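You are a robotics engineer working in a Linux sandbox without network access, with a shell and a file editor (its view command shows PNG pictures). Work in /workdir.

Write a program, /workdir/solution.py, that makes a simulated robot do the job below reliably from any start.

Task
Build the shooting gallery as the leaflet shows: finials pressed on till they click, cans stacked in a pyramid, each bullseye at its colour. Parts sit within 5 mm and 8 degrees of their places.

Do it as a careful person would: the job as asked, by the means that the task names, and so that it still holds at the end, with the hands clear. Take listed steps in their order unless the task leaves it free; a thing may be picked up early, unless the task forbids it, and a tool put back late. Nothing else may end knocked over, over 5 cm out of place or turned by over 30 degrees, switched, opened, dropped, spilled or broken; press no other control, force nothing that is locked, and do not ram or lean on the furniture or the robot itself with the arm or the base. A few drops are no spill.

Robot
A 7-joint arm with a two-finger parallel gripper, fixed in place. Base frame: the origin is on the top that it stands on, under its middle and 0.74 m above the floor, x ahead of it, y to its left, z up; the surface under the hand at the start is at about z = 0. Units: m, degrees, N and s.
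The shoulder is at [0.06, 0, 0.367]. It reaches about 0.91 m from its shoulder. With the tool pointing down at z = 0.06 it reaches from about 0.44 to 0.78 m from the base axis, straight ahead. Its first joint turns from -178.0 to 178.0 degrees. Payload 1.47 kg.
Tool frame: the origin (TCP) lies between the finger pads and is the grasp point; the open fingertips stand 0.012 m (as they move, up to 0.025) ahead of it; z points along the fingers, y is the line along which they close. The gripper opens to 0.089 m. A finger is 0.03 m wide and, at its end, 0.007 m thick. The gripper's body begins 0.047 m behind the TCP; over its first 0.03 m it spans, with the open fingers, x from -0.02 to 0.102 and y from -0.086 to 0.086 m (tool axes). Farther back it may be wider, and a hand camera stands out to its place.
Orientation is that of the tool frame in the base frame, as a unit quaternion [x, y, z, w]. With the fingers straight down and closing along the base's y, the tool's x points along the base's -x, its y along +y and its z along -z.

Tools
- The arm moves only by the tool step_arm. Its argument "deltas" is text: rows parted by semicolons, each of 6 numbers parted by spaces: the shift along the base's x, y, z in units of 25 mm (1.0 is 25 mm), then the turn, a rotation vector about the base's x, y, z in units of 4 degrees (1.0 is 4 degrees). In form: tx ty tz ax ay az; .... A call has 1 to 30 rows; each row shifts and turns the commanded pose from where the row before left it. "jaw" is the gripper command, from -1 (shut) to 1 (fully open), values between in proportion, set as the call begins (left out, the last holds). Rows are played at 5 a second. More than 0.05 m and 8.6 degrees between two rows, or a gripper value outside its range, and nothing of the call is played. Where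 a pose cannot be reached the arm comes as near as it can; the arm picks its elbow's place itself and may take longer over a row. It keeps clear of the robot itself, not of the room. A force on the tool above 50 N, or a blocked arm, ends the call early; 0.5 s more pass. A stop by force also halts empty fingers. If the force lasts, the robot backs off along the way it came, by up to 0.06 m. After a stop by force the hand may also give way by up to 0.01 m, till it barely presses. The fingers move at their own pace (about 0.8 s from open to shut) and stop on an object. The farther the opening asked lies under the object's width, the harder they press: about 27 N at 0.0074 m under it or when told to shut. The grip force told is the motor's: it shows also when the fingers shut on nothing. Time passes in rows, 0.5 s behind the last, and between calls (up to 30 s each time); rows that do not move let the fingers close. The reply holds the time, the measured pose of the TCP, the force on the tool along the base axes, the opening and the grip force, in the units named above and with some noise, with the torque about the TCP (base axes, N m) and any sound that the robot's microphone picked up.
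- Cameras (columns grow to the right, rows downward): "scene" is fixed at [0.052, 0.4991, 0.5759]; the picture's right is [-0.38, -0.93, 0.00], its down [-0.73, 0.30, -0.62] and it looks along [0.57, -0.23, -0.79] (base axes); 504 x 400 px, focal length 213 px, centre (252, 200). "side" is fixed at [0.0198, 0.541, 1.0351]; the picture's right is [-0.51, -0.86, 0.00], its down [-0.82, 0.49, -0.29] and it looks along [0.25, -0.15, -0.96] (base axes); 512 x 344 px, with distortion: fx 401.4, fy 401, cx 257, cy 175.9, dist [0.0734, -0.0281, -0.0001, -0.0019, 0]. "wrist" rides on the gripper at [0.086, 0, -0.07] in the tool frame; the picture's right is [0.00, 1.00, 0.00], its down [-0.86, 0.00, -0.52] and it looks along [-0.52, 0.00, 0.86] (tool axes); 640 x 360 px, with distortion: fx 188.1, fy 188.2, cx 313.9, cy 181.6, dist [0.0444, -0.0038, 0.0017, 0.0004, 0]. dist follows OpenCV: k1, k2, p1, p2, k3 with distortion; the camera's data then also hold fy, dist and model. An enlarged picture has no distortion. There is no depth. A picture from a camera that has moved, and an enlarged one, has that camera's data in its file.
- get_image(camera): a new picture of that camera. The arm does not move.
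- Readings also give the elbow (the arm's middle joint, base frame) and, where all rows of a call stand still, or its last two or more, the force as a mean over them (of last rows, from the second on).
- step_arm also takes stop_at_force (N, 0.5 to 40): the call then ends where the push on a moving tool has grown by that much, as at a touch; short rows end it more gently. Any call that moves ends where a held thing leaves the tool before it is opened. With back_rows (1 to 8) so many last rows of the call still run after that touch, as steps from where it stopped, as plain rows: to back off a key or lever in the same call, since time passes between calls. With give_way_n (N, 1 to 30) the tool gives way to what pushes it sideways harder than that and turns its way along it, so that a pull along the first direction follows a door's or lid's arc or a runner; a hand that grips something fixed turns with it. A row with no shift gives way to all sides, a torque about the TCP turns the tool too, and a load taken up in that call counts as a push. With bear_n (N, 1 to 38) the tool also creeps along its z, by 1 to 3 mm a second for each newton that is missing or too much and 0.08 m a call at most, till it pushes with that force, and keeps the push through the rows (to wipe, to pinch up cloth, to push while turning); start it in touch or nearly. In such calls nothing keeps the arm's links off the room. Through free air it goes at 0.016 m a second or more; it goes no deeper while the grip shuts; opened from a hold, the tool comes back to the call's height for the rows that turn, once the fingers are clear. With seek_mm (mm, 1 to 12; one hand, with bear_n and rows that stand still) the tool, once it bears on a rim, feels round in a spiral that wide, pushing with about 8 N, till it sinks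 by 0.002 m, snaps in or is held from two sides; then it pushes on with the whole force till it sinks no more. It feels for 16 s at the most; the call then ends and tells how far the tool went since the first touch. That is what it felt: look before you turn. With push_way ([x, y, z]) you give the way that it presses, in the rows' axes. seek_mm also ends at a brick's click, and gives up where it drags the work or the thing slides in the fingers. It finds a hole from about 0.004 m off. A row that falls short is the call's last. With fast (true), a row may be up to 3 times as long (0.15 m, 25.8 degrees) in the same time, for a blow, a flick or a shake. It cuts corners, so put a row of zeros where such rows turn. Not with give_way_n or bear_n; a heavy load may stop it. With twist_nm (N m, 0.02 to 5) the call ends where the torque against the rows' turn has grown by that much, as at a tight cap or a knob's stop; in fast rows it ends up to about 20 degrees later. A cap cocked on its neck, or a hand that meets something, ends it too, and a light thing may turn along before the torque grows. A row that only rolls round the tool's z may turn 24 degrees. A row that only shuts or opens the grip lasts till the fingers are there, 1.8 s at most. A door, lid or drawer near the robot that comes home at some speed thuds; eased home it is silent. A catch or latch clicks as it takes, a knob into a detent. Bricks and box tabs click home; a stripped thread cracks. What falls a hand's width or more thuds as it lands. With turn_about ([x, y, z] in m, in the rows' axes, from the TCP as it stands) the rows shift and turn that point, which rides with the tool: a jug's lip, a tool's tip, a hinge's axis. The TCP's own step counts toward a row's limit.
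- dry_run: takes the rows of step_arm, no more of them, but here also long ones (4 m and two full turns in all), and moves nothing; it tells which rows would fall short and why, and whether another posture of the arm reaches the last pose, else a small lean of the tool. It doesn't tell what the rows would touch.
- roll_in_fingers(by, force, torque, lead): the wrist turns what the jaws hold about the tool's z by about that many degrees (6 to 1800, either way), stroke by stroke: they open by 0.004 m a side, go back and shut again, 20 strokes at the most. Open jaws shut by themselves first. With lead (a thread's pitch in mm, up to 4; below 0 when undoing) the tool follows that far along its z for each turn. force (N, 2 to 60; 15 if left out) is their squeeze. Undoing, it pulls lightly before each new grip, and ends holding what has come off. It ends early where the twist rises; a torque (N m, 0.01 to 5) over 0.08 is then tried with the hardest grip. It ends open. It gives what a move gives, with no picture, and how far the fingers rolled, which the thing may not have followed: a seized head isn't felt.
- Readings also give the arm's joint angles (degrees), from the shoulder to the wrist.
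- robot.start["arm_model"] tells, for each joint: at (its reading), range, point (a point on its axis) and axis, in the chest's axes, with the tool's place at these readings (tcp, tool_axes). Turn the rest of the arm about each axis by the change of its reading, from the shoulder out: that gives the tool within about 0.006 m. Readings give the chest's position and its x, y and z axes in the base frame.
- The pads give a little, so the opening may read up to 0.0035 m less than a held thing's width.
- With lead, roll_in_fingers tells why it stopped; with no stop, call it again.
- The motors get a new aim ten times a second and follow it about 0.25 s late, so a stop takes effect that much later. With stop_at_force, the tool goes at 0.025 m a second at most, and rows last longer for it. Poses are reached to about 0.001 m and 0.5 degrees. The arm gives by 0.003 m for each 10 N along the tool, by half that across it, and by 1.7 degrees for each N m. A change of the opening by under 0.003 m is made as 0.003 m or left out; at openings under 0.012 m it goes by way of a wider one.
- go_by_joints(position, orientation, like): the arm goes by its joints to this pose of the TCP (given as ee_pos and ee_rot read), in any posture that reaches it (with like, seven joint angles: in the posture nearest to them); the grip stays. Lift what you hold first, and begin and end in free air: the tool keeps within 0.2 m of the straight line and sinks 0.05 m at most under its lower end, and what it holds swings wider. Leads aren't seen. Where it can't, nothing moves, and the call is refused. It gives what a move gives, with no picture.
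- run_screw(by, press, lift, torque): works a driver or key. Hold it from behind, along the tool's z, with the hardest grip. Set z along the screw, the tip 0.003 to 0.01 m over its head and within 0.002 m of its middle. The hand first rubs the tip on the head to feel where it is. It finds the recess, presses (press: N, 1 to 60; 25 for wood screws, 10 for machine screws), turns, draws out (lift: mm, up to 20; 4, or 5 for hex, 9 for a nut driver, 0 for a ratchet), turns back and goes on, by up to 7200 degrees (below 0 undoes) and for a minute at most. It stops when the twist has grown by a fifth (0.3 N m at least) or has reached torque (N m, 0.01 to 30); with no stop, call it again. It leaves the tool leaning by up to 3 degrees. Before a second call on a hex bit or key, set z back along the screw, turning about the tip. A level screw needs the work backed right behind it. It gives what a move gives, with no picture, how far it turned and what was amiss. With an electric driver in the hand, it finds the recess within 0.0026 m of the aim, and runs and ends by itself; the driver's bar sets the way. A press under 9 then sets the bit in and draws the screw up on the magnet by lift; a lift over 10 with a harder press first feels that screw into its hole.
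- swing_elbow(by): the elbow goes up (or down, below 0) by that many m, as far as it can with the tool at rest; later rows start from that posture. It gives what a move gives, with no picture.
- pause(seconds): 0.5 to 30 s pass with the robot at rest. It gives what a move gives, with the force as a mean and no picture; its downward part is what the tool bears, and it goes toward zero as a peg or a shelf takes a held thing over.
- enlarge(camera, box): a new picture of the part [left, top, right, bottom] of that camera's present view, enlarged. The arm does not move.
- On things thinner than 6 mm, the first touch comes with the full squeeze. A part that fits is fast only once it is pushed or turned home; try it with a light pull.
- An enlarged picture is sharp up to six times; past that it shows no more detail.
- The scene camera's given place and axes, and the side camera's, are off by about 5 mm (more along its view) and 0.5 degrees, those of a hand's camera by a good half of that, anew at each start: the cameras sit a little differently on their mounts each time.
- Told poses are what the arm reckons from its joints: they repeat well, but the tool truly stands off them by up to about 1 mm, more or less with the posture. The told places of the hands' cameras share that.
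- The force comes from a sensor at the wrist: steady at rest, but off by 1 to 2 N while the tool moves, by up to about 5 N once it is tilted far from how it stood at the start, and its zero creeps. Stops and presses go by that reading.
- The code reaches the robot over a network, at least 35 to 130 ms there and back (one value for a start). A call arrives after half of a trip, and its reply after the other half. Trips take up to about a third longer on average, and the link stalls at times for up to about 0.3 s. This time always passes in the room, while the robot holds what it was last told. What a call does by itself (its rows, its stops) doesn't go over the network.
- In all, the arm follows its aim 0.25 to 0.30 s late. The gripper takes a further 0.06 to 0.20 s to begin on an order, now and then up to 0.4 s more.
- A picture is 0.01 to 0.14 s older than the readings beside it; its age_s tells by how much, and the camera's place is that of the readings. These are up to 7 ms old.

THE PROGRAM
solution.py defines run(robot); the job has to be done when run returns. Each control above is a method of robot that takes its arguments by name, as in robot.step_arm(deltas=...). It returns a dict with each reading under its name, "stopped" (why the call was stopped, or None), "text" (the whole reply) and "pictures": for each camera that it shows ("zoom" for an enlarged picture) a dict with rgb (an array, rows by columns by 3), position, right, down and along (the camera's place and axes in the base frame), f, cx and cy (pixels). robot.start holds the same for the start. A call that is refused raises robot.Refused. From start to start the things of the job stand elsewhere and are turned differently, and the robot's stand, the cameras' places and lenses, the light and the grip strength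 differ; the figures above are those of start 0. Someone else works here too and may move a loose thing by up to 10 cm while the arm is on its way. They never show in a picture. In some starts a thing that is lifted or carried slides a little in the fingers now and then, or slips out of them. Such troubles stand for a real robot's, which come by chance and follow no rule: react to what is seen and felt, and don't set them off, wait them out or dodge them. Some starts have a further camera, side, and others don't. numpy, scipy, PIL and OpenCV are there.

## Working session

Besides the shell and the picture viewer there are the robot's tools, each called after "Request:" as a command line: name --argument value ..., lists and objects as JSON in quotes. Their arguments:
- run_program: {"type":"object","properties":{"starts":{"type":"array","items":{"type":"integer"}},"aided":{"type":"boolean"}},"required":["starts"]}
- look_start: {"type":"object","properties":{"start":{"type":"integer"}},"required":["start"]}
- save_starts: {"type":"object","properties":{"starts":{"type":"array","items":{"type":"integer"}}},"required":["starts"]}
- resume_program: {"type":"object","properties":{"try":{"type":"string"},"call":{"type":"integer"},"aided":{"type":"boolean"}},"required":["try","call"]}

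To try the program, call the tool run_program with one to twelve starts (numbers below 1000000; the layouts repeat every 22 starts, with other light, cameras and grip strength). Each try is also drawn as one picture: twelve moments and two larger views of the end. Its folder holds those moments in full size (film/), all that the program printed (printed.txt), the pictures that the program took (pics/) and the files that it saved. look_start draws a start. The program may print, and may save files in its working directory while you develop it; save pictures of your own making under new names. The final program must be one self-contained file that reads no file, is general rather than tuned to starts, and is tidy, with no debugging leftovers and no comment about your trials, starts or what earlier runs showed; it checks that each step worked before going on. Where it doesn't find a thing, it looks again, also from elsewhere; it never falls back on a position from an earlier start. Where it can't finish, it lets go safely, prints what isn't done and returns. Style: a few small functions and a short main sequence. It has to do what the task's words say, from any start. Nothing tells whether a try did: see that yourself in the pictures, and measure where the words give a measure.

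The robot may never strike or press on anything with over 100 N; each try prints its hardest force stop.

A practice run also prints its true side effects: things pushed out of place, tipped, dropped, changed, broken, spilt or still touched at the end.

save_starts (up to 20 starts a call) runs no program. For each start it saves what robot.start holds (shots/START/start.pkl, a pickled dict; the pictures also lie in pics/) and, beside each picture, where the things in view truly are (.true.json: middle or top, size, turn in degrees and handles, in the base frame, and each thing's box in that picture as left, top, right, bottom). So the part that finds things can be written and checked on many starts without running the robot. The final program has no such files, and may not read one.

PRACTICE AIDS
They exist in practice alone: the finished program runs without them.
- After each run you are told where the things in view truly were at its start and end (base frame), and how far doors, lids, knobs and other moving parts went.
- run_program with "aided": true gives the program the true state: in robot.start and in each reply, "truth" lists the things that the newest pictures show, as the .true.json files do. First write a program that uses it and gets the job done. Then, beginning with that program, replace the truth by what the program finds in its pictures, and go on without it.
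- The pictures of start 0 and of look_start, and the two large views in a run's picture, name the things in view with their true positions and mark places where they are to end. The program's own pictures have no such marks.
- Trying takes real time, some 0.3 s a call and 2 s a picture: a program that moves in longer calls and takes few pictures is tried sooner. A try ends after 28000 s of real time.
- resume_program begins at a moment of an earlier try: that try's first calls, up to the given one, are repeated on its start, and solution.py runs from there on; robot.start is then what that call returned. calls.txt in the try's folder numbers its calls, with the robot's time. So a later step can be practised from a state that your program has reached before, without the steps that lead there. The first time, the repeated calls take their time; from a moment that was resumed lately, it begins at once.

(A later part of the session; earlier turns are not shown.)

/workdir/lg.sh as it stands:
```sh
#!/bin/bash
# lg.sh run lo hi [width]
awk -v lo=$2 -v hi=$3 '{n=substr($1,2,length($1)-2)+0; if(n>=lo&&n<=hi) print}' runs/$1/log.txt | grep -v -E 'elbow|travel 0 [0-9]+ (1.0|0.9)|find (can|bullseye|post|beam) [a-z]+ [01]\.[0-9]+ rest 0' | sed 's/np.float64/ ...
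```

Request:
run_program --starts '[118,119,120,122,123,124,125,126]'

```text
start 118: the program ran to its end; ended at 1055 s after 557 calls; force stops 0; side effects: none; picture: runs/031_start118/film.png
truly, at the start (base frame, m): grooved post middle [0.727, 0.129, 0.086], turned -135.0 degrees; grooved post middle [0.43, -0.168, 0.086], turned 45.0 degrees; green back slat middle [0.569, -0.011, 0.029], turned -135.0 degrees; teal back slat middle [0.738, 0.295, 0.029], turned -45.0 degrees; blue back slat middle [0.597, -0.039, 0.029], turned -135.0 degrees; red roof beam middle [0.264, -0.179, 0.017], turned -45.0 degrees; yellow bullseye middle [0.632, 0.316, 0.043], turned -135.0 degrees; red bullseye middle [0.651, 0.194, 0.043], turned -135.0 degrees; blue bullseye middle [0.702, 0.245, 0.043], turned -135.0 degrees; green bullseye middle [0.581, 0.265, 0.043], turned -135.0 degrees; orange toy can middle [0.455, -0.115, 0.025], turned 148.0 degrees; orange toy can middle [0.354, -0.106, 0.025], turned -58.0 degrees; orange toy can middle [0.325, -0.031, 0.025], turned 42.0 degrees; orange toy can middle [0.301, -0.132, 0.025], turned -131.0 degrees; orange toy can middle [0.283, -0.011, 0.025], turned -135.0 degrees; orange toy can middle [0.236, -0.058, 0.025], turned -135.0 degrees
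truly, at the end (base frame, m): grooved post middle [0.606, 0.122, 0.089], turned -135.0 degrees; grooved post middle [0.436, -0.048, 0.089], turned 45.0 degrees; green back slat middle [0.522, 0.037, 0.047], turned -135.0 degrees; teal back slat middle [0.521, 0.036, 0.083], turned 45.0 degrees; blue back slat middle [0.522, 0.038, 0.119], turned -135.0 degrees; red roof beam middle [0.522, 0.038, 0.145], turned 45.0 degrees; yellow bullseye middle [0.632, 0.316, 0.043], turned -135.0 degrees; red bullseye middle [0.651, 0.194, 0.043], turned -135.0 degrees; blue bullseye middle [0.702, 0.245, 0.043], turned -135.0 degrees; green bullseye middle [0.581, 0.265, 0.043], turned -135.0 degrees; orange toy can middle [0.455, -0.115, 0.025], turned 148.0 degrees; orange toy can middle [0.354, -0.106, 0.025], turned -58.0 degrees; orange toy can middle [0.325, -0.031, 0.025], turned 42.0 degrees; orange toy can middle [0.301, -0.132, 0.025], turned -131.0 degrees; orange toy can middle [0.283, -0.011, 0.025], turned -135.0 degrees; orange toy can middle [0.236, -0.058, 0.025], turned -135.0 degrees
[67] Trouble: test drop post [141.  72.  48.  -1.  -0. 180.]
[67] Trouble with the wood post: test
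[153] Trouble: test drop post [-210.  134.   48.   -0.    0.   -0.]
[153] Trouble with the wood post: test
[239] Trouble: test drop slat [  1. 122.  89.  -0.  -0.   0.]
[239] Trouble with the green slat: test
[348] Trouble: test drop slat [  0. 161. 117.  -0.   0.   0.]
[348] Trouble with the blue slat: test
[436] Trouble: test drop beam [ 56.  68. 182.   1.  -0. -19.]
[436] Trouble with the red beam: test
[557] Not done: white finial, white finial, orange can, orange can, orange can, orange can, orange can, orange can, yellow bullseye, red bullseye, blue bullseye, green bullseye
calls 557 pictures 160 real s 1609

start 119: the program ran to its end; ended at 2381 s after 1147 calls; force stops 0; side effects: none; picture: runs/031_start119/film.png
truly, at the start (base frame, m): grooved post middle [0.366, 0.232, 0.086], turned -45.0 degrees; grooved post middle [0.663, -0.065, 0.086], turned 135.0 degrees; green back slat middle [0.506, 0.074, 0.029], turned -45.0 degrees; teal back slat middle [0.2, 0.243, 0.029], turned 45.0 degrees; blue back slat middle [0.534, 0.103, 0.029], turned -45.0 degrees; red roof beam middle [0.674, -0.231, 0.017], turned 45.0 degrees; yellow bullseye middle [0.179, 0.136, 0.043], turned -45.0 degrees; red bullseye middle [0.301, 0.156, 0.043], turned -45.0 degrees; blue bullseye middle [0.25, 0.207, 0.043], turned -45.0 degrees; green bullseye middle [0.23, 0.086, 0.043], turned -45.0 degrees; orange toy can middle [0.615, -0.117, 0.025], turned -101.0 degrees; orange toy can middle [0.65, -0.175, 0.025], turned -82.0 degrees; orange toy can middle [0.556, -0.163, 0.025], turned -45.0 degrees; orange toy can middle [0.602, -0.209, 0.025], turned -45.0 degrees; orange toy can middle [0.506, -0.212, 0.025], turned -45.0 degrees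; orange toy can middle [0.553, -0.259, 0.025], turned -45.0 degrees
truly, at the end (base frame, m): grooved post middle [0.372, 0.111, 0.089], turned -45.0 degrees; grooved post middle [0.542, -0.059, 0.089], turned 135.0 degrees; green back slat middle [0.457, 0.028, 0.047], turned -45.0 degrees; teal back slat middle [0.458, 0.026, 0.083], turned -45.0 degrees; blue back slat middle [0.457, 0.027, 0.119], turned -45.0 degrees; red roof beam middle [0.459, 0.026, 0.145], turned -45.0 degrees; yellow bullseye middle [0.179, 0.136, 0.043], turned -45.0 degrees; red bullseye middle [0.301, 0.156, 0.043], turned -45.0 degrees; blue bullseye middle [0.25, 0.207, 0.043], turned -45.0 degrees; green bullseye middle [0.23, 0.086, 0.043], turned -45.0 degrees; orange toy can middle [0.615, -0.117, 0.025], turned -101.0 degrees; orange toy can middle [0.668, -0.204, 0.025], turned -98.0 degrees; orange toy can middle [0.547, -0.152, 0.025], turned -33.0 degrees; orange toy can middle [0.577, -0.204, 0.025], turned -36.0 degrees; orange toy can middle [0.506, -0.212, 0.025], turned -45.0 degrees; orange toy can middle [0.552, -0.259, 0.025], turned -45.0 degrees
[128] Trouble: test drop post [-139.   72.   47.    0.   -0.    0.]
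[128] Trouble with the wood post: test
[242] Trouble: test drop post [209. 134.  48.   0.   0. 180.]
[242] Trouble with the wood post: test
[399] Trouble: test drop slat [ -1. 122. 173.   0.   0.  -0.]
[399] Trouble with the green slat: test
[565] Trouble with the green slat: there is no way to grip it
[1006] Trouble: test drop beam [249.  46. 182.   0.  -0.  64.]
[1006] Trouble with the red beam: test
[1147] Not done: white finial, white finial, orange can, orange can, orange can, orange can, orange can, orange can, yellow bullseye, red bullseye, blue bullseye, green bullseye
calls 1147 pictures 364 real s 3126

start 120: the program ran to its end; ended at 1402 s after 743 calls; force stops 0; side effects: none; picture: runs/031_start120/film.png
truly, at the start (base frame, m): grooved post middle [0.555, -0.423, 0.086], turned -180.0 degrees; grooved post middle [0.135, -0.423, 0.086], turned 0.0 degrees; green back slat middle [0.345, -0.41, 0.029], turned 180.0 degrees; teal back slat middle [0.68, -0.313, 0.029], turned -90.0 degrees; blue back slat middle [0.345, -0.45, 0.029], turned 180.0 degrees; red roof beam middle [0.01, -0.313, 0.017], turned -90.0 degrees; yellow bullseye middle [0.62, -0.223, 0.043], turned 180.0 degrees; red bullseye middle [0.548, -0.323, 0.043], turned 180.0 degrees; blue bullseye middle [0.62, -0.323, 0.043], turned 180.0 degrees; green bullseye middle [0.548, -0.223, 0.043], turned 180.0 degrees; orange toy can middle [0.143, -0.335, 0.025], turned 102.0 degrees; orange toy can middle [0.076, -0.348, 0.025], turned 180.0 degrees; orange toy can middle [0.142, -0.278, 0.025], turned 180.0 degrees; orange toy can middle [0.084, -0.286, 0.025], turned -131.0 degrees; orange toy can middle [0.142, -0.208, 0.025], turned 180.0 degrees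; orange toy can middle [0.076, -0.208, 0.025], turned 180.0 degrees
truly, at the end (base frame, m): grooved post middle [0.225, -0.342, 0.089], turned 0.0 degrees; grooved post middle [0.465, -0.342, 0.089], turned -180.0 degrees; green back slat middle [0.344, -0.342, 0.047], turned 180.0 degrees; teal back slat middle [0.345, -0.342, 0.083], turned 0.0 degrees; blue back slat middle [0.347, -0.343, 0.119], turned -180.0 degrees; red roof beam middle [0.346, -0.343, 0.145], turned 0.0 degrees; yellow bullseye middle [0.62, -0.223, 0.043], turned -180.0 degrees; red bullseye middle [0.548, -0.323, 0.043], turned -180.0 degrees; blue bullseye middle [0.62, -0.323, 0.043], turned -180.0 degrees; green bullseye middle [0.548, -0.223, 0.043], turned -180.0 degrees; orange toy can middle [0.135, -0.317, 0.025], turned 107.0 degrees; orange toy can middle [0.068, -0.343, 0.025], turned 172.0 degrees; orange toy can middle [0.142, -0.278, 0.025], turned -180.0 degrees; orange toy can middle [0.084, -0.286, 0.025], turned -130.0 degrees; orange toy can middle [0.142, -0.208, 0.025], turned -180.0 degrees; orange toy can middle [0.076, -0.208, 0.025], turned -180.0 degrees
[73] Trouble: test drop post [ 140.   72.   48.   -0.    0. -180.]
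[73] Trouble with the wood post: test
[236] Trouble with the wood post: there is no way to grip it
[292] Trouble: test drop post [ 162.   82.  155.  -68.   -0. -164.]
[292] Trouble with the wood post: test
[408] Trouble: test drop slat [  0. 123. 173.  -0.   0.   0.]
[408] Trouble with the green slat: test
[497] Trouble: test drop slat [-335.   27.  174.   -0.   -0.  -90.]
[497] Trouble with the teal slat: test
[582] Trouble: test drop slat [ -0. 161. 173.   0.  -0.  -0.]
[582] Trouble with the blue slat: test
[668] Trouble: test drop beam [340.  24. 122.  -0.  -0. -92.]
[668] Trouble with the red beam: test
[743] Not done: white finial, white finial, orange can, orange can, orange can, orange can, orange can, orange can, yellow bullseye, red bullseye, blue bullseye, green bullseye
calls 743 pictures 214 real s 2064

start 122: the program ran to its end; ended at 1079 s after 546 calls; force stops 0; side effects: none; picture: runs/031_start122/film.png
truly, at the start (base frame, m): grooved post middle [0.366, 0.232, 0.086], turned -45.0 degrees; grooved post middle [0.663, -0.065, 0.086], turned 135.0 degrees; green back slat middle [0.506, 0.074, 0.029], turned -45.0 degrees; teal back slat middle [0.2, 0.243, 0.029], turned 45.0 degrees; blue back slat middle [0.534, 0.103, 0.029], turned -45.0 degrees; red roof beam middle [0.674, -0.231, 0.017], turned 45.0 degrees; yellow bullseye middle [0.179, 0.136, 0.043], turned -45.0 degrees; red bullseye middle [0.301, 0.156, 0.043], turned -45.0 degrees; blue bullseye middle [0.25, 0.207, 0.043], turned -45.0 degrees; green bullseye middle [0.23, 0.086, 0.043], turned -45.0 degrees; orange toy can middle [0.605, -0.113, 0.025], turned -45.0 degrees; orange toy can middle [0.652, -0.16, 0.025], turned -45.0 degrees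; orange toy can middle [0.556, -0.163, 0.025], turned -45.0 degrees; orange toy can middle [0.602, -0.209, 0.025], turned -45.0 degrees; orange toy can middle [0.506, -0.212, 0.025], turned -45.0 degrees; orange toy can middle [0.553, -0.259, 0.025], turned -45.0 degrees
truly, at the end (base frame, m): grooved post middle [0.373, 0.111, 0.089], turned -46.0 degrees; grooved post middle [0.542, -0.059, 0.089], turned 135.0 degrees; green back slat middle [0.459, 0.026, 0.047], turned -45.0 degrees; teal back slat middle [0.458, 0.025, 0.083], turned -45.0 degrees; blue back slat middle [0.458, 0.025, 0.119], turned -45.0 degrees; red roof beam middle [0.458, 0.026, 0.145], turned -45.0 degrees; yellow bullseye middle [0.179, 0.136, 0.043], turned -45.0 degrees; red bullseye middle [0.301, 0.156, 0.043], turned -45.0 degrees; blue bullseye middle [0.25, 0.207, 0.043], turned -45.0 degrees; green bullseye middle [0.23, 0.086, 0.043], turned -45.0 degrees; orange toy can middle [0.605, -0.113, 0.025], turned -45.0 degrees; orange toy can middle [0.652, -0.16, 0.025], turned -45.0 degrees; orange toy can middle [0.556, -0.163, 0.025], turned -45.0 degrees; orange toy can middle [0.602, -0.209, 0.025], turned -45.0 degrees; orange toy can middle [0.506, -0.212, 0.025], turned -45.0 degrees; orange toy can middle [0.553, -0.259, 0.025], turned -45.0 degrees
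[116] Trouble: test drop post [-210.  133.   28.    0.   -0.   -0.]
[116] Trouble with the wood post: test
[274] Trouble: test drop slat [ -2. 122.  60.   0.   0.  -0.]
[274] Trouble with the green slat: test
[387] Trouble with the blue slat: the arm was stopped in row 14: the held thing left the tool
[476] Trouble: test drop beam [313.  32. 182.   0.  -0.  84.]
[476] Trouble with the red beam: test
[546] Not done: white finial, white finial, orange can, orange can, orange can, orange can, orange can, orange can, yellow bullseye, red bullseye, blue bullseye, green bullseye
calls 546 pictures 153 real s 1774

start 123: the program ran to its end; ended at 2906 s after 1437 calls; force stops 0; side effects: none; picture: runs/031_start123/film.png
truly, at the start (base frame, m): grooved post middle [0.555, -0.423, 0.086], turned -180.0 degrees; grooved post middle [0.135, -0.423, 0.086], turned 0.0 degrees; green back slat middle [0.345, -0.41, 0.029], turned -180.0 degrees; teal back slat middle [0.68, -0.313, 0.029], turned -90.0 degrees; blue back slat middle [0.345, -0.45, 0.029], turned -180.0 degrees; red roof beam middle [0.01, -0.313, 0.017], turned -90.0 degrees; yellow bullseye middle [0.62, -0.223, 0.043], turned -180.0 degrees; red bullseye middle [0.548, -0.323, 0.043], turned -180.0 degrees; blue bullseye middle [0.62, -0.323, 0.043], turned -180.0 degrees; green bullseye middle [0.548, -0.223, 0.043], turned -180.0 degrees; orange toy can middle [0.142, -0.348, 0.025], turned -180.0 degrees; orange toy can middle [0.056, -0.323, 0.025], turned -67.0 degrees; orange toy can middle [0.156, -0.253, 0.025], turned -54.0 degrees; orange toy can middle [0.076, -0.278, 0.025], turned -180.0 degrees; orange toy can middle [0.142, -0.208, 0.025], turned -180.0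 degrees; orange toy can middle [0.076, -0.208, 0.025], turned -180.0 degrees
truly, at the end (base frame, m): grooved post middle [0.465, -0.342, 0.089], turned 180.0 degrees; grooved post middle [0.225, -0.342, 0.089], turned 0.0 degrees; green back slat middle [0.344, -0.343, 0.047], turned 180.0 degrees; teal back slat middle [0.345, -0.342, 0.083], turned 0.0 degrees; blue back slat middle [0.347, -0.342, 0.119], turned 180.0 degrees; red roof beam middle [0.344, -0.342, 0.145], turned 0.0 degrees; yellow bullseye middle [0.62, -0.223, 0.043], turned -180.0 degrees; red bullseye middle [0.548, -0.323, 0.043], turned -180.0 degrees; blue bullseye middle [0.62, -0.323, 0.043], turned -180.0 degrees; green bullseye middle [0.548, -0.223, 0.043], turned -180.0 degrees; orange toy can middle [0.108, -0.318, 0.025], turned -127.0 degrees; orange toy can middle [0.056, -0.323, 0.025], turned -67.0 degrees; orange toy can middle [0.156, -0.253, 0.025], turned -54.0 degrees; orange toy can middle [0.076, -0.278, 0.025], turned -180.0 degrees; orange toy can middle [0.142, -0.208, 0.025], turned -180.0 degrees; orange toy can middle [0.076, -0.208, 0.025], turned -180.0 degrees
[73] Trouble with the wood post: the arm was stopped in row 5: the held thing left the tool
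[188] Trouble: test drop post [ 141.   72.   48.    0.    0. -180.]
[188] Trouble with the wood post: test
[347] Trouble with the wood post: the arm was stopped in row 9: the held thing left the tool
[473] Trouble with the wood post: it is not where it should be
[796] Trouble: test drop post [-252. -140.   88.  -26.   19.  -70.]
[796] Trouble with the wood post: test
[937] Trouble with the wood post: none was found
[1273] Trouble: test drop slat [ -1. 162.  61.  -0.   0.  -0.]
[1273] Trouble with the blue slat: test
[1361] Trouble: test drop beam [335.  26. 156.  -0.   0. -90.]
[1361] Trouble with the red beam: test
[1437] Not done: white finial, white finial, orange can, orange can, orange can, orange can, orange can, orange can, yellow bullseye, red bullseye, blue bullseye, green bullseye
calls 1437 pictures 482 real s 3654

start 124: the program ran to its end; ended at 3325 s after 1699 calls; force stops 0; side effects: none; picture: runs/031_start124/film.png
truly, at the start (base frame, m): grooved post middle [0.555, -0.423, 0.086], turned -180.0 degrees; grooved post middle [0.135, -0.423, 0.086], turned 0.0 degrees; green back slat middle [0.345, -0.41, 0.029], turned 180.0 degrees; teal back slat middle [0.68, -0.313, 0.029], turned -90.0 degrees; blue back slat middle [0.345, -0.45, 0.029], turned 180.0 degrees; red roof beam middle [0.01, -0.313, 0.017], turned -90.0 degrees; yellow bullseye middle [0.62, -0.223, 0.043], turned 180.0 degrees; red bullseye middle [0.548, -0.323, 0.043], turned 180.0 degrees; blue bullseye middle [0.62, -0.323, 0.043], turned 180.0 degrees; green bullseye middle [0.548, -0.223, 0.043], turned 180.0 degrees; orange toy can middle [0.142, -0.348, 0.025], turned 180.0 degrees; orange toy can middle [0.088, -0.378, 0.025],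 turned 170.0 degrees; orange toy can middle [0.142, -0.278, 0.025], turned 180.0 degrees; orange toy can middle [0.053, -0.289, 0.025], turned 99.0 degrees; orange toy can middle [0.142, -0.208, 0.025], turned 180.0 degrees; orange toy can middle [0.076, -0.208, 0.025], turned 180.0 degrees
truly, at the end (base frame, m): grooved post middle [0.465, -0.342, 0.089], turned 0.0 degrees; grooved post middle [0.225, -0.342, 0.089], turned 0.0 degrees; green back slat middle [0.345, -0.343, 0.154], turned -180.0 degrees; teal back slat middle [0.68, -0.313, 0.029], turned -90.0 degrees; blue back slat middle [0.345, -0.45, 0.029], turned 180.0 degrees; red roof beam middle [0.01, -0.313, 0.017], turned -90.0 degrees; yellow bullseye middle [0.62, -0.223, 0.043], turned -180.0 degrees; red bullseye middle [0.548, -0.323, 0.043], turned -180.0 degrees; blue bullseye middle [0.62, -0.323, 0.043], turned -180.0 degrees; green bullseye middle [0.548, -0.223, 0.043], turned -180.0 degrees; orange toy can middle [0.142, -0.348, 0.025], turned -180.0 degrees; orange toy can middle [0.088, -0.378, 0.025], turned 170.0 degrees; orange toy can middle [0.142, -0.278, 0.025], turned -180.0 degrees; orange toy can middle [0.053, -0.289, 0.025], turned 99.0 degrees; orange toy can middle [0.142, -0.208, 0.025], turned -180.0 degrees; orange toy can middle [0.076, -0.208, 0.025], turned -180.0 degrees
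[101] Trouble: test drop post [-200.  126.   48.    0.   -0.   -0.]
[101] Trouble with the wood post: test
[285] Trouble: test drop slat [ -0. 122. 173.  -0.   0.  -0.]
[285] Trouble with the green slat: test
[386] Trouble with the green slat: it does not go in
[528] Trouble with the green slat: it does not go in
[772] Trouble with the green slat: it does not go in
[960] Trouble with the green slat: it does not go in
[1235] Trouble with the green slat: it does not go in
[1417] Trouble with the green slat: it does not go in
[1646] Trouble with the green slat: it is not where it should be
[1698] Trouble with the green slat: it is not where it should be
[1699] Not done: green slat, teal slat, blue slat, red beam, white finial, white finial, orange can, orange can, orange can, orange can, orange can, orange can, yellow bullseye, red bullseye, blue bullseye, green bullseye
calls 1699 pictures 540 real s 3590

start 125: the program ran to its end; ended at 1701 s after 819 calls; force stops 0; side effects: none; picture: runs/031_start125/film.png
truly, at the start (base frame, m): grooved post middle [0.605, -0.373, 0.086], turned -180.0 degrees; grooved post middle [0.185, -0.373, 0.086], turned 0.0 degrees; green back slat middle [0.395, -0.36, 0.029], turned 180.0 degrees; teal back slat middle [0.73, -0.263, 0.029], turned -90.0 degrees; blue back slat middle [0.395, -0.4, 0.029], turned 180.0 degrees; red roof beam middle [0.06, -0.263, 0.017], turned -90.0 degrees; yellow bullseye middle [0.67, -0.173, 0.043], turned 180.0 degrees; red bullseye middle [0.598, -0.273, 0.043], turned 180.0 degrees; blue bullseye middle [0.67, -0.273, 0.043], turned 180.0 degrees; green bullseye middle [0.598, -0.173, 0.043], turned 180.0 degrees; orange toy can middle [0.192, -0.298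, 0.025], turned 180.0 degrees; orange toy can middle [0.142, -0.305, 0.025], turned 88.0 degrees; orange toy can middle [0.192, -0.228, 0.025], turned 180.0 degrees; orange toy can middle [0.126, -0.228, 0.025], turned 180.0 degrees; orange toy can middle [0.192, -0.158, 0.025], turned 180.0 degrees; orange toy can middle [0.126, -0.158, 0.025], turned 180.0 degrees
truly, at the end (base frame, m): grooved post middle [0.515, -0.292, 0.089], turned -180.0 degrees; grooved post middle [0.275, -0.292, 0.089], turned 0.0 degrees; green back slat middle [0.397, -0.292, 0.047], turned -180.0 degrees; teal back slat middle [0.395, -0.292, 0.083], turned 0.0 degrees; blue back slat middle [0.395, -0.292, 0.119], turned 180.0 degrees; red roof beam middle [0.395, -0.293, 0.145], turned 0.0 degrees; yellow bullseye middle [0.673, -0.17, 0.043], turned 179.0 degrees; red bullseye middle [0.598, -0.276, 0.043], turned -180.0 degrees; blue bullseye middle [0.67, -0.276, 0.043], turned -180.0 degrees; green bullseye middle [0.598, -0.176, 0.043], turned -180.0 degrees; orange toy can middle [0.192, -0.298, 0.025], turned -180.0 degrees; orange toy can middle [0.142, -0.305, 0.025], turned 88.0 degrees; orange toy can middle [0.192, -0.228, 0.025], turned -180.0 degrees; orange toy can middle [0.126, -0.228, 0.025], turned -180.0 degrees; orange toy can middle [0.192, -0.158, 0.025], turned -180.0 degrees; orange toy can middle [0.126, -0.158, 0.025], turned -180.0 degrees
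[71] Trouble: test drop post [ 211.  135.   28.    0.    1. -180.]
[71] Trouble with the wood post: test
[215] Trouble: test drop post [-210.  135.   48.   -0.   -0.   -0.]
[215] Trouble with the wood post: test
[304] Trouble: test drop slat [ -0. 121.  89.  -0.  -0.  -0.]
[304] Trouble with the green slat: test
[386] Trouble: test drop slat [-210.   32.  173.    0.   -0.  -57.]
[386] Trouble with the teal slat: test
[579] Trouble with the red beam: it is not where it should be
[695] Trouble: test drop beam [ 56.  50. 182.   0.   0. -14.]
[695] Trouble with the red beam: test
[819] Not done: white finial, white finial, orange can, orange can, orange can, orange can, orange can, orange can, yellow bullseye, red bullseye, blue bullseye, green bullseye
calls 819 pictures 272 real s 2379

start 126: the program ran to its end; ended at 1407 s after 669 calls; force stops 0; side effects: none; picture: runs/031_start126/film.png
truly, at the start (base frame, m): grooved post middle [0.366, 0.232, 0.086], turned -45.0 degrees; grooved post middle [0.663, -0.065, 0.086], turned 135.0 degrees; green back slat middle [0.506, 0.074, 0.029], turned -45.0 degrees; teal back slat middle [0.2, 0.243, 0.029], turned 45.0 degrees; blue back slat middle [0.534, 0.103, 0.029], turned -45.0 degrees; red roof beam middle [0.674, -0.231, 0.017], turned 45.0 degrees; yellow bullseye middle [0.179, 0.136, 0.043], turned -45.0 degrees; red bullseye middle [0.301, 0.156, 0.043], turned -45.0 degrees; blue bullseye middle [0.25, 0.207, 0.043], turned -45.0 degrees; green bullseye middle [0.23, 0.086, 0.043], turned -45.0 degrees; orange toy can middle [0.605, -0.113, 0.025], turned -45.0 degrees; orange toy can middle [0.652, -0.16, 0.025], turned -45.0 degrees; orange toy can middle [0.556,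 -0.163, 0.025], turned -45.0 degrees; orange toy can middle [0.602, -0.209, 0.025], turned -45.0 degrees; orange toy can middle [0.506, -0.212, 0.025], turned -45.0 degrees; orange toy can middle [0.553, -0.259, 0.025], turned -45.0 degrees
truly, at the end (base frame, m): grooved post middle [0.373, 0.111, 0.089], turned -45.0 degrees; grooved post middle [0.543, -0.059, 0.089], turned 135.0 degrees; green back slat middle [0.457, 0.027, 0.047], turned -45.0 degrees; teal back slat middle [0.459, 0.025, 0.083], turned -45.0 degrees; blue back slat middle [0.458, 0.027, 0.119], turned -45.0 degrees; red roof beam middle [0.458, 0.026, 0.145], turned -45.0 degrees; yellow bullseye middle [0.179, 0.136, 0.043], turned -45.0 degrees; red bullseye middle [0.301, 0.156, 0.043], turned -45.0 degrees; blue bullseye middle [0.25, 0.207, 0.043], turned -45.0 degrees; green bullseye middle [0.23, 0.086, 0.043], turned -45.0 degrees; orange toy can middle [0.605, -0.113, 0.025], turned -45.0 degrees; orange toy can middle [0.65, -0.162, 0.025], turned -45.0 degrees; orange toy can middle [0.556, -0.163, 0.025], turned -45.0 degrees; orange toy can middle [0.602, -0.209, 0.025], turned -45.0 degrees; orange toy can middle [0.506, -0.212, 0.025], turned -45.0 degrees; orange toy can middle [0.553, -0.259, 0.025], turned -45.0 degrees
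[155] Trouble: test drop post [160.  90.  48.   0.   0. 180.]
[155] Trouble with the wood post: test
[269] Trouble: test drop slat [ -0. 122. 144.   0.   0.  -0.]
[269] Trouble with the green slat: test
[356] Trouble: test drop slat [-59.  56. 173.   0.   1.  15.]
[356] Trouble with the teal slat: test
[561] Trouble: test drop beam [336.  25. 182.  -0.  -0.  89.]
[561] Trouble with the red beam: test
[669] Not done: white finial, white finial, orange can, orange can, orange can, orange can, orange can, orange can, yellow bullseye, red bullseye, blue bullseye, green bullseye
calls 669 pictures 184 real s 1971
```

```bash
cd /workdir && ls && wc -l src/*.py && ./lg.sh 031_start124 90 200
```

```text
ba.py
build.py
cache
cal0.npy
chk.sh
data
dev_tail.py
dv.py
ed.py
geo.py
lg.sh
lib0.py
mo.py
mont.py
ov.py
pics
pk.py
rp.py
runs
shots
solution.py
src
src_v1
src_v2
src_v3
src_v4
src_v5
src_v6
start0
t.py
t10.py
t11.py
t12.py
t13.py
t14.py
t15.py
t16.py
t17.py
t18.py
t19.py
t2.py
t20.py
t21.py
t22.py
t23.py
t24.py
t25.py
t26.py
t27.py
t28.py
t29.py
t3.py
t30.py
t31.py
t32.py
t33.py
t34.py
t35.py
t36.py
t37.py
t38.py
t39.py
t4.py
t40.py
t41.py
t42.py
t43.py
t44.py
t45.py
t46.py
t47.py
t5.py
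t6.py
t7.py
t8.py
t9.py
top.py
tr.py
v
x
  165 src/a_geometry.py
  217 src/b_vision.py
  296 src/c_kit.py
  204 src/d_arm.py
  112 src/e_setup.py
  154 src/g_search.py
  202 src/h_bench.py
  269 src/i_plan.py
  233 src/j_steps.py
   33 src/z_main.py
 1885 total
[91] sight post [-0.4 -0.27 -0.09 -0. -0. -0.3 ] 0.89 [0.64] 0
[98] closed 28.1 [ 0.16 0.22 -0.4 ] [-0.1, -0.1, 0.0] [0.02, -0.02, -0.01] 27.7
[99] lifted 28.1 [0.0, -0.2, -0.8] [0.03, -0.01, -0.01]
[101] Trouble: test drop post [-200. 126. 48. 0. -0. -0.]
[101] Trouble with the wood post: test
[144] leaflet [-0.52 0.46 0. -0. -0. -0. ] 0.7272727272727273
[144] find slat blue 0.83 rest 0 [ -0. 162. -1. 0. 0. 0.] rivals 0
[144] find slat green 0.88 rest 0 [ -1. 122. 0. 0. 0. 0.] rivals 0
[144] find slat teal 0.73 rest 0 [-335. 25. 1. 0. -0. 90.] rivals 0
[144] find finial white 0.86 rest 0 [260. 155. -0. 0. -0. -0.] 1:0.70 1:0.67 1:0.63 rivals 6
[144] find finial white 0.91 rest 0 [-275. 135. 0. -0. -0. -0.] 1:0.71 1:0.64 1:0.64 rivals 4
[170] leaflet [-0.69 0.39 -0. 0. -0. 0. ] 0.640625
[170] find slat blue 0.83 rest 0 [ -0. 162. -1. 0. 0. 0.] rivals 0
[170] find slat green 0.88 rest 0 [ -1. 122. 0. 0. 0. 0.] rivals 0
[170] find slat teal 0.74 rest 0 [-335. 25. 1. 0. -0. 90.] rivals 0
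[182] inspect post wood -199 137 0:0.52 0:0.51 0:0.36 0:0.33 0:0.31
[194] inspect post wood -199 124 0:0.66 0:0.50 0:0.50 0:0.50 0:0.49
```

```bash
cd /workdir && cat src/j_steps.py src/z_main.py
```

```text
# ---------------------------------------------------------------- the steps

SLIDES = [(0.3, 0.3, 2, 0.2, 0.2, 0.2), (1, 0.3, 7, 0.3, 3, 0.3), (5, 0.5, 8, 1, 9, 1)]
FRONT = at(0, -220, 300) @ turn(z=-90) @ turn(y=25) @ at(*-MOUNT[:3, 3])


def sight(bench, part, spread, others=()):
    """Looks closely at a part and corrects its pose. The other poses are tried if the known ones fit poorly."""
    kind, views = part.kind, bench.look(part.kind.cloud(part.pose), part)

    def fitted(pose):
        rest = kind.rest(pose)
        twist = min(rest.yaws.step / 3, 12) if len(rest.yaws) > 1 else 0
        return fit(views, rest.shapes, pose, [*spread, twist], kind.stance(pose))

    fits = [fitted(pose) for pose in (part.pose, *part.rivals)]
    if max(quality for _, quality in fits) < 0.8:
        fits += map(fitted, others)
    best = np.argmax([quality + 0.03 * (number == 0) for number, (_, quality) in enumerate(fits)])
    pose, quality = fits.pop(best)
    print('sight', kind.name, difference(part.pose, pose), round(quality, 2), np.array(sorted(q for _, q in fits)[::-1][:4]), kind.rests.index(kind.rest(pose))); _shot(views, kind.rest(pose).shapes, pose)  # dev
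    if quality < 0.45 and shown(views, kind.rest(pose).shapes, pose):
        raise Trouble("it is not where it should be")
    part.pose, part.rivals = pose, [other for other, worth in fits if worth > 0.8 * quality][:4]


def above(hand, part):
    """The hand pose drawn back until the fingers are clear of the part."""
    way = way_out(hand)
    return at(*way * max(HOVER, ((part.kind.cloud(part.pose) - hand[:3, 3]) @ way).max() + 12)) @ hand


def approach(bench, planner):
    """Brings the open hand over the part that the planner chooses. Returns a plan that fits what is seen from there."""
    for _ in range(12):
        plan = planner()
        part, before = plan.part, plan.part.pose
        print('plan', part.kind.name, part.colour, 'rest', part.kind.rests.index(part.kind.rest(before)), 'cost', round(plan.cost, 1), 'grip', difference(np.eye(4), plan.grip).round(1), 'pick', plan.pick[:3, 3].round(), 'yaw', round(heading(plan.pick[:, 0])), 'tilt', round(tilt(plan.pick)), 'roll', round(np.degrees(plan.pick[2, 1])), round(bench.arm.spare(plan.pick)), 'seat' if plan.seat in bench.seats else plan.seat.pose[:3, 3])  # dev
        bench.travel(above(plan.pick, part), plan.width + plan.slack)
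        sight(bench, part, [4, 4, 0.5, 0, 0], part.kind.ways(before) if part.kind in (FINIAL, CAN) else ())
        plan.pick = part.pose @ inv(before) @ plan.pick
        if norm(part.kind.cloud(part.pose) - part.kind.cloud(before), axis=1).max() < 4:
            if bench.arm.reaches(plan.pick):
                return plan
            bench.failed_picks.append(plan.pick)
    raise Trouble("the arm cannot reach it")


def pick(bench, plan):
    """Grips the part and lifts it off, or out of its guides. Returns its pose in the hand."""
    arm, offset = bench.arm, plan.part.pose[:3, 3] - plan.seat.pose[:3, 3]
    must(arm.move(at(*-5 * way_out(plan.pick)) @ above(plan.pick, plan.part)))
    if not arm.move(plan.pick, 5, stop_at_force=6):
        arm.settle(plan.pick, [0, 0, 0])
    x, y, z = (inv(arm.hand) @ plan.pick)[:3, 3]
    if norm([x, y, z]) > 3:
        raise Trouble("the fingers did not get round it")
    arm.open_to(0)
    print('closed', round(arm.opening, 1), np.array([x, y, z]), arm.reading['wrist_force'], arm.reading['torque'], arm.reading['finger_force'])  # dev
    if not arm.holds(plan.width):
        raise Trouble("the jaws did not close on it")
    guided = plan.seat.depth - offset[2] if norm(offset[:2]) < 10 else 0
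    must(arm.move(at(z=18 + max(guided, 0)) @ plan.pick, 5))
    print('lifted', round(arm.opening, 1), arm.reading['wrist_force'], arm.reading['torque'])  # dev
    if not arm.holds(plan.width):
        raise Trouble("it slipped out of the fingers")
    return at(x, 0, z) @ inv(plan.grip)


def aim(bench, part, held, seat):
    """Measures the part in the hand, where it may have slid, and its seat. Returns both poses."""
    kind, shapes = part.kind, part.kind.rest(seat.pose).shapes
    views = bench.look(np.concatenate([kind.cloud(bench.arm.hand @ held), *(shape.points for shape in seat.shapes)]), part)
    hand = views[0].hand if views else bench.arm.hand
    pivot = at(*apply(hand, [0, 0, 8])) @ turn(z=heading(hand[:, 1]) - 90)
    fits = [fit(views, shapes, hand @ held, spread, pivot) for spread in SLIDES]
    pose, quality = fits[np.argmax([quality - 0.06 * number for number, (_, quality) in enumerate(fits)])]
    print('in hand', difference(hand @ held, pose), [round(float(q), 2) for _, q in fits]); _shot(views, shapes, pose)  # dev
    if quality < 0.4 and shown(views, shapes, pose) and seat in bench.seats:
        raise Trouble("it cannot be made out in the hand")
    for view in views:
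        view.blockers += [solid.put(pose) for solid in kind.solids]
    shift, quality = fit(views, seat.shapes, np.eye(4), [1.2, 1.2, 0.3, 0, 0, 0])
    seat.shapes and (print('site', shift[:3, 3], round(quality, 2)), _shot(views, seat.shapes, shift, True))  # dev
    return inv(hand) @ pose, (shift if quality > 0.5 else np.eye(4)) @ seat.pose


def lower(arm, held, goal, seat):
    """Lines the part up over its goal and lets it down till it bears. Returns whether it got there."""
    play = max(3.5, seat.depth / 10) if seat.depth else 7
    hand, height = goal @ inv(held), seat.depth + (6 if seat.depth else play + 2.5)
    must(arm.move(at(z=height) @ hand, 10, stop_at_force=10))
    arm.settle(at(z=height) @ hand, held[:3, 3])
    print('lined up', difference(at(z=height) @ goal, arm.hand @ held))  # dev
    stop = arm.move(at(z=-play - seat.push * 0.35) @ hand, 3 if seat.depth < 30 else 5, stop_at_force=seat.push)
    print('lowered', difference(goal, arm.hand @ held), arm.reading['wrist_force'], arm.reading['torque'], round(arm.opening, 1), bool(stop))  # dev
    if seat.kind in (POST, BULLSEYE) and seat.depth and play < arm.hand[2, 3] - hand[2, 3] < seat.depth + 3:
        arm.play([STILL] * 5, bear_n=seat.push, seek_mm=3, push_way=[0, 0, -1])
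        print('sought', difference(goal, arm.hand @ held), arm.reading['wrist_force'], arm.reading['torque'], round(arm.opening, 1), arm.reading['text'][:400])  # dev
    return arm.hand[2, 3] - hand[2, 3] < play


def place(bench, plan, held):
    """Carries the part over its seat, lowers it until it is home, and lets go."""
    arm, part, seat = bench.arm, plan.part, plan.seat
    bench.travel(at(z=plan.drop + seat.depth + 30) @ seat.pose @ inv(held), load=(part, held))
    for x, y in ((0, 0), (0, 0), (1.2, 0), (-1.2, 0), (0, 1.2), (0, -1.2)):
        held, goal = aim(bench, part, held, seat)
        home = lower(arm, held, at(x, y, plan.drop) @ goal, seat)
        if not arm.holds(plan.width):
            raise Trouble("it slipped out of the fingers")
        if home:
            arm.open_to(release_opening(plan.width, plan.gape))
            part.pose, part.rivals = goal, []
            return must(arm.move(above(arm.hand, part), 10))
        must(arm.move(at(z=seat.depth + 30) @ goal @ inv(held), 10))
    raise Trouble("it does not go in")


def press_on(bench, part):
    """Presses on a finial with the shut fingertips, harder and harder, until it clicks."""
    arm, hands = bench.arm, [at(*part.pose[:3, 3]) @ at(z=20) @ turned for turned in part.kind.turns]
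    _, best = best_hand(bench, part, hands, 0, 0, np.inf)
    if best is None:
        raise Trouble("it cannot be reached from above")
    bench.travel(at(z=15) @ hands[best], 1)
    arm.heard = ""
    for force in (16, 24, 32, 40):
        if "snap" not in arm.heard:
            arm.move(at(z=-2 - 0.45 * force) @ hands[best], 3, stop_at_force=force)
            print('pressed', force, difference(hands[best], arm.hand), arm.reading['wrist_force'], round(arm.opening, 1), arm.heard)  # dev
    must(arm.move(at(z=HOVER) @ hands[best], 10))
    if "snap" not in arm.heard:
        raise Trouble("it does not click")


def put_back(bench, plan, held):
    """Sets a part that is still in the jaws down where it came from."""
    if bench.arm.holds(plan.width):
        bench.travel(at(z=HOVER) @ plan.pick, load=(plan.part, held))
        bench.arm.move(plan.pick, 5, stop_at_force=5)


def let_go(arm):
    """Lowers whatever is in the jaws until it bears, opens them and lifts the hand."""
    if arm.reading["finger_force"] > 8:
        if arm.opening > 3 and arm.reading["wrist_force"][2] < 2:
            arm.move(at(z=-max(arm.hand[2, 3] - 6, 0)) @ arm.hand, 5, stop_at_force=3)
        arm.open_to(release_opening(arm.opening, 8))
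    arm.move(at(*way_out(arm.hand) * np.clip(200 - arm.hand[2, 3], 0, 50)) @ arm.hand, 10, stop_at_force=15)


def sits_right(bench, part, seat, tolerance):
    """Looks at a part from the front and tells whether it is in its seat."""
    sight(bench, part, [0.6, 0.6, 3, 1, 1] if seat.depth else [4, 4, 0.4, 0, 0])
    error = difference(seat.pose, part.pose)
    print('RESULT', part.kind.name, part.colour, error)  # dev
    return norm(error[:3]) < tolerance and norm(error[3:]) < 1.5 * tolerance


def carry(bench, planner):
    """Takes a part to the place that the planner chooses. Returns the plan."""
    plan = approach(bench, planner)
    bench.failed_picks.append(plan.pick)
    part, held = plan.part, pick(bench, plan)
    try:
        place(bench, plan, held)
    except Trouble:
        put_back(bench, plan, held)
        raise
    bench.failed_picks.pop()
    return plan


def fetch_strays(bench):
    """Brings stray finials in as soon as possible, before the gallery is in the way."""
    for part in bench.strays():
        with suppress(NoRoom):
            carry(bench, lambda: fetch_plan(bench, part))


def drag(bench, part):
    """Bears on a part with the shut fingertips and draws it away."""
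    arm, (first, last) = bench.arm, drag_plan(bench, part)
    print('drag', first[:3, 3], last[:3, 3], round(heading(first[:, 0])), round(tilt(first)))  # dev
    bench.travel(at(z=HOVER) @ first, 1)
    if arm.move(at(z=-8) @ first, 3, stop_at_force=4):
        print('touched', difference(first, arm.hand), arm.reading['wrist_force'])  # dev
        arm.move(at(*last[:3, 3] - first[:3, 3]) @ arm.hand, 2.5, bear_n=6, push_way=[0, 0, -1])
        print('dragged', difference(last, arm.hand), arm.reading['wrist_force'])  # dev
    must(arm.move(at(z=HOVER) @ arm.hand, 10))


def dislodge(bench, seat):
    """Takes or drags the seat's part out of a place where no usual grip works, and finds it anew."""
    for part in bench.loose(seat.kind, seat.colour)[:1]:
        fallen = part.kind in LONG and tilt(part.pose) > 5
        with suppress(NoRoom):
            if not (fallen and seat.rounds in (3, 5, 7)) and make_plan(bench, seat):
                return
        try:
            carry(bench, lambda: pinch_plan(bench, part))
        except NoRoom:
            drag(bench, part)
        bench.take_stock()


def build(bench, seat):
    """Fills a seat and checks the result. A part that sits amiss is taken up again."""
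    for _ in range(7):
        plan = carry(bench, lambda: make_plan(bench, seat))
        if plan.seat is not seat:
            continue
        if seat.kind is FINIAL:
            press_on(bench, plan.part)
        bench.travel(bench.arm.within_reach(FRONT, 25), WIDEST)
        if sits_right(bench, plan.part, seat, 3.5) or seat.kind is FINIAL:
            seat.part = plan.part
            return
    raise Trouble("it does not come to sit right")


def audit(bench):
    """Frees the seats of cans and bullseyes that are no longer in place."""
    seats = [seat for seat in bench.seats if seat.part and seat.kind in (CAN, BULLSEYE)]
    if seats:
        bench.travel(bench.arm.within_reach(FRONT, 25), WIDEST)
    for seat in seats:
        part, seat.part = seat.part, None
        with suppress(Trouble):
            seat.part = part if sits_right(bench, part, seat, 4.8) else None


# ---------------------------------------------------------------- the job

def work(bench):
    """One round: finds the loose parts and fills the free seats in order, until something goes wrong."""
    try:
        bench.take_stock()
        if bench.next_seat().rounds > 1:
            dislodge(bench, bench.next_seat())
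        while bench.next_seat():
            fetch_strays(bench)
            build(bench, bench.next_seat())
    except Trouble as trouble:
        seat = bench.next_seat()
        print(f"Trouble with the {seat.colour} {seat.kind.name}: {trouble}")
        let_go(bench.arm)
    with suppress(Trouble):
        audit(bench)


def run(robot):
    arm = Arm(robot)
    try:
        board_view = find_board(arm)
        calibrate(arm)
    except Trouble as trouble:
        print(f"Nothing was built: {trouble}")
        return
    bench = Bench(arm, board_view)
    while (seat := bench.next_seat()) and seat.rounds < 8:
        seat.rounds += 1
        work(bench)
    missing = [f"{seat.colour} {seat.kind.name}" for seat in bench.seats if not seat.part]
    print("Not done: " + ", ".join(missing) if missing else "The shooting gallery is built.")
```

```bash
cd /workdir && ./lg.sh 031_start124 194 300 220
```

```text
[194] inspect post wood -199 124 0:0.66 0:0.50 0:0.50 0:0.50 0:0.49
[210] inspect post wood 370 77 1:0.48 1:0.46 1:0.43 1:0.18 1:0.17
[226] inspect post wood -207 130 0:0.55 0:0.55 0:0.48 0:0.48
[238] inspect post wood -148 186 2:0.18 2:0.18 4:0.17 4:0.17 4:0.17
[238] find finial white 0.94 rest 0 [-275. 135. 0. -0. -0. 0.] 1:0.66 1:0.63 1:0.59 rivals 1
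[238] find finial white 0.86 rest 0 [260. 155. -0. 0. -0. -0.] 1:0.70 1:0.67 1:0.63 rivals 6
[238] plan post wood rest 0 cost 1.0 grip [ 0. 0. 90. 0. 0. 90.] pick [-199. 125. 104.] yaw -90 tilt 0 roll 0 86 seat
[246] sight post [-0.04 -0.12 -0.46 0. 0. 0.27] 0.71 [0.56 0.3 ] 0
[253] closed 24.2 [ 0.28 0.02 -0.81] [0.0, -0.1, 0.2] [-0.01, 0.0, 0.0] 28.2
[254] lifted 24.2 [0.1, -0.1, -0.3] [0.01, 0.01, -0.01]
[261] in hand [-0.18 0.46 0.46 0.33 0.15 0.03] [0.73, 0.71, 0.7]
[261] site [-0.08 -0.36 0.01] 0.66
[263] lined up [-0.17 0.26 -0.32 0.17 0.15 0.06]
[264] lowered [-0.16 0.5 0.09 -0.16 -0.5 0.06] [-0.3, 0.3, 1.4] [0.01, 0.02, -0.01] 24.2 True
[271] sight post [ 0.32 0.22 -0.14 0.02 0.05 0.95] 0.58 [] 0
[271] RESULT post wood [ 0.25 -0.15 -0.14 0.02 0.05 0.95]
[271] plan slat green rest 0 cost 0.9 grip [-20.1 0. 8.2 15.7 -0. 179.3] pick [-21. 122. 8.] yaw -180 tilt 10 roll 0 229 seat
[278] sight slat [ 0.16 0. 0.04 -0. 0. -0.03] 0.96 [] 0
[282] closed 5.9 [ 0.16 -0.13 0.19] [-0.2, 0.0, 0.1] [0.01, -0.02, -0.01] 26.8
[283] lifted 5.9 [-0.1, -0.2, -0.4] [0.02, -0.02, -0.01]
[285] ! step_arm {'heard': 'thud'}
[285] Trouble: test drop slat [ -0. 122. 173. -0. 0. -0.]
[285] Trouble with the green slat: test
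```

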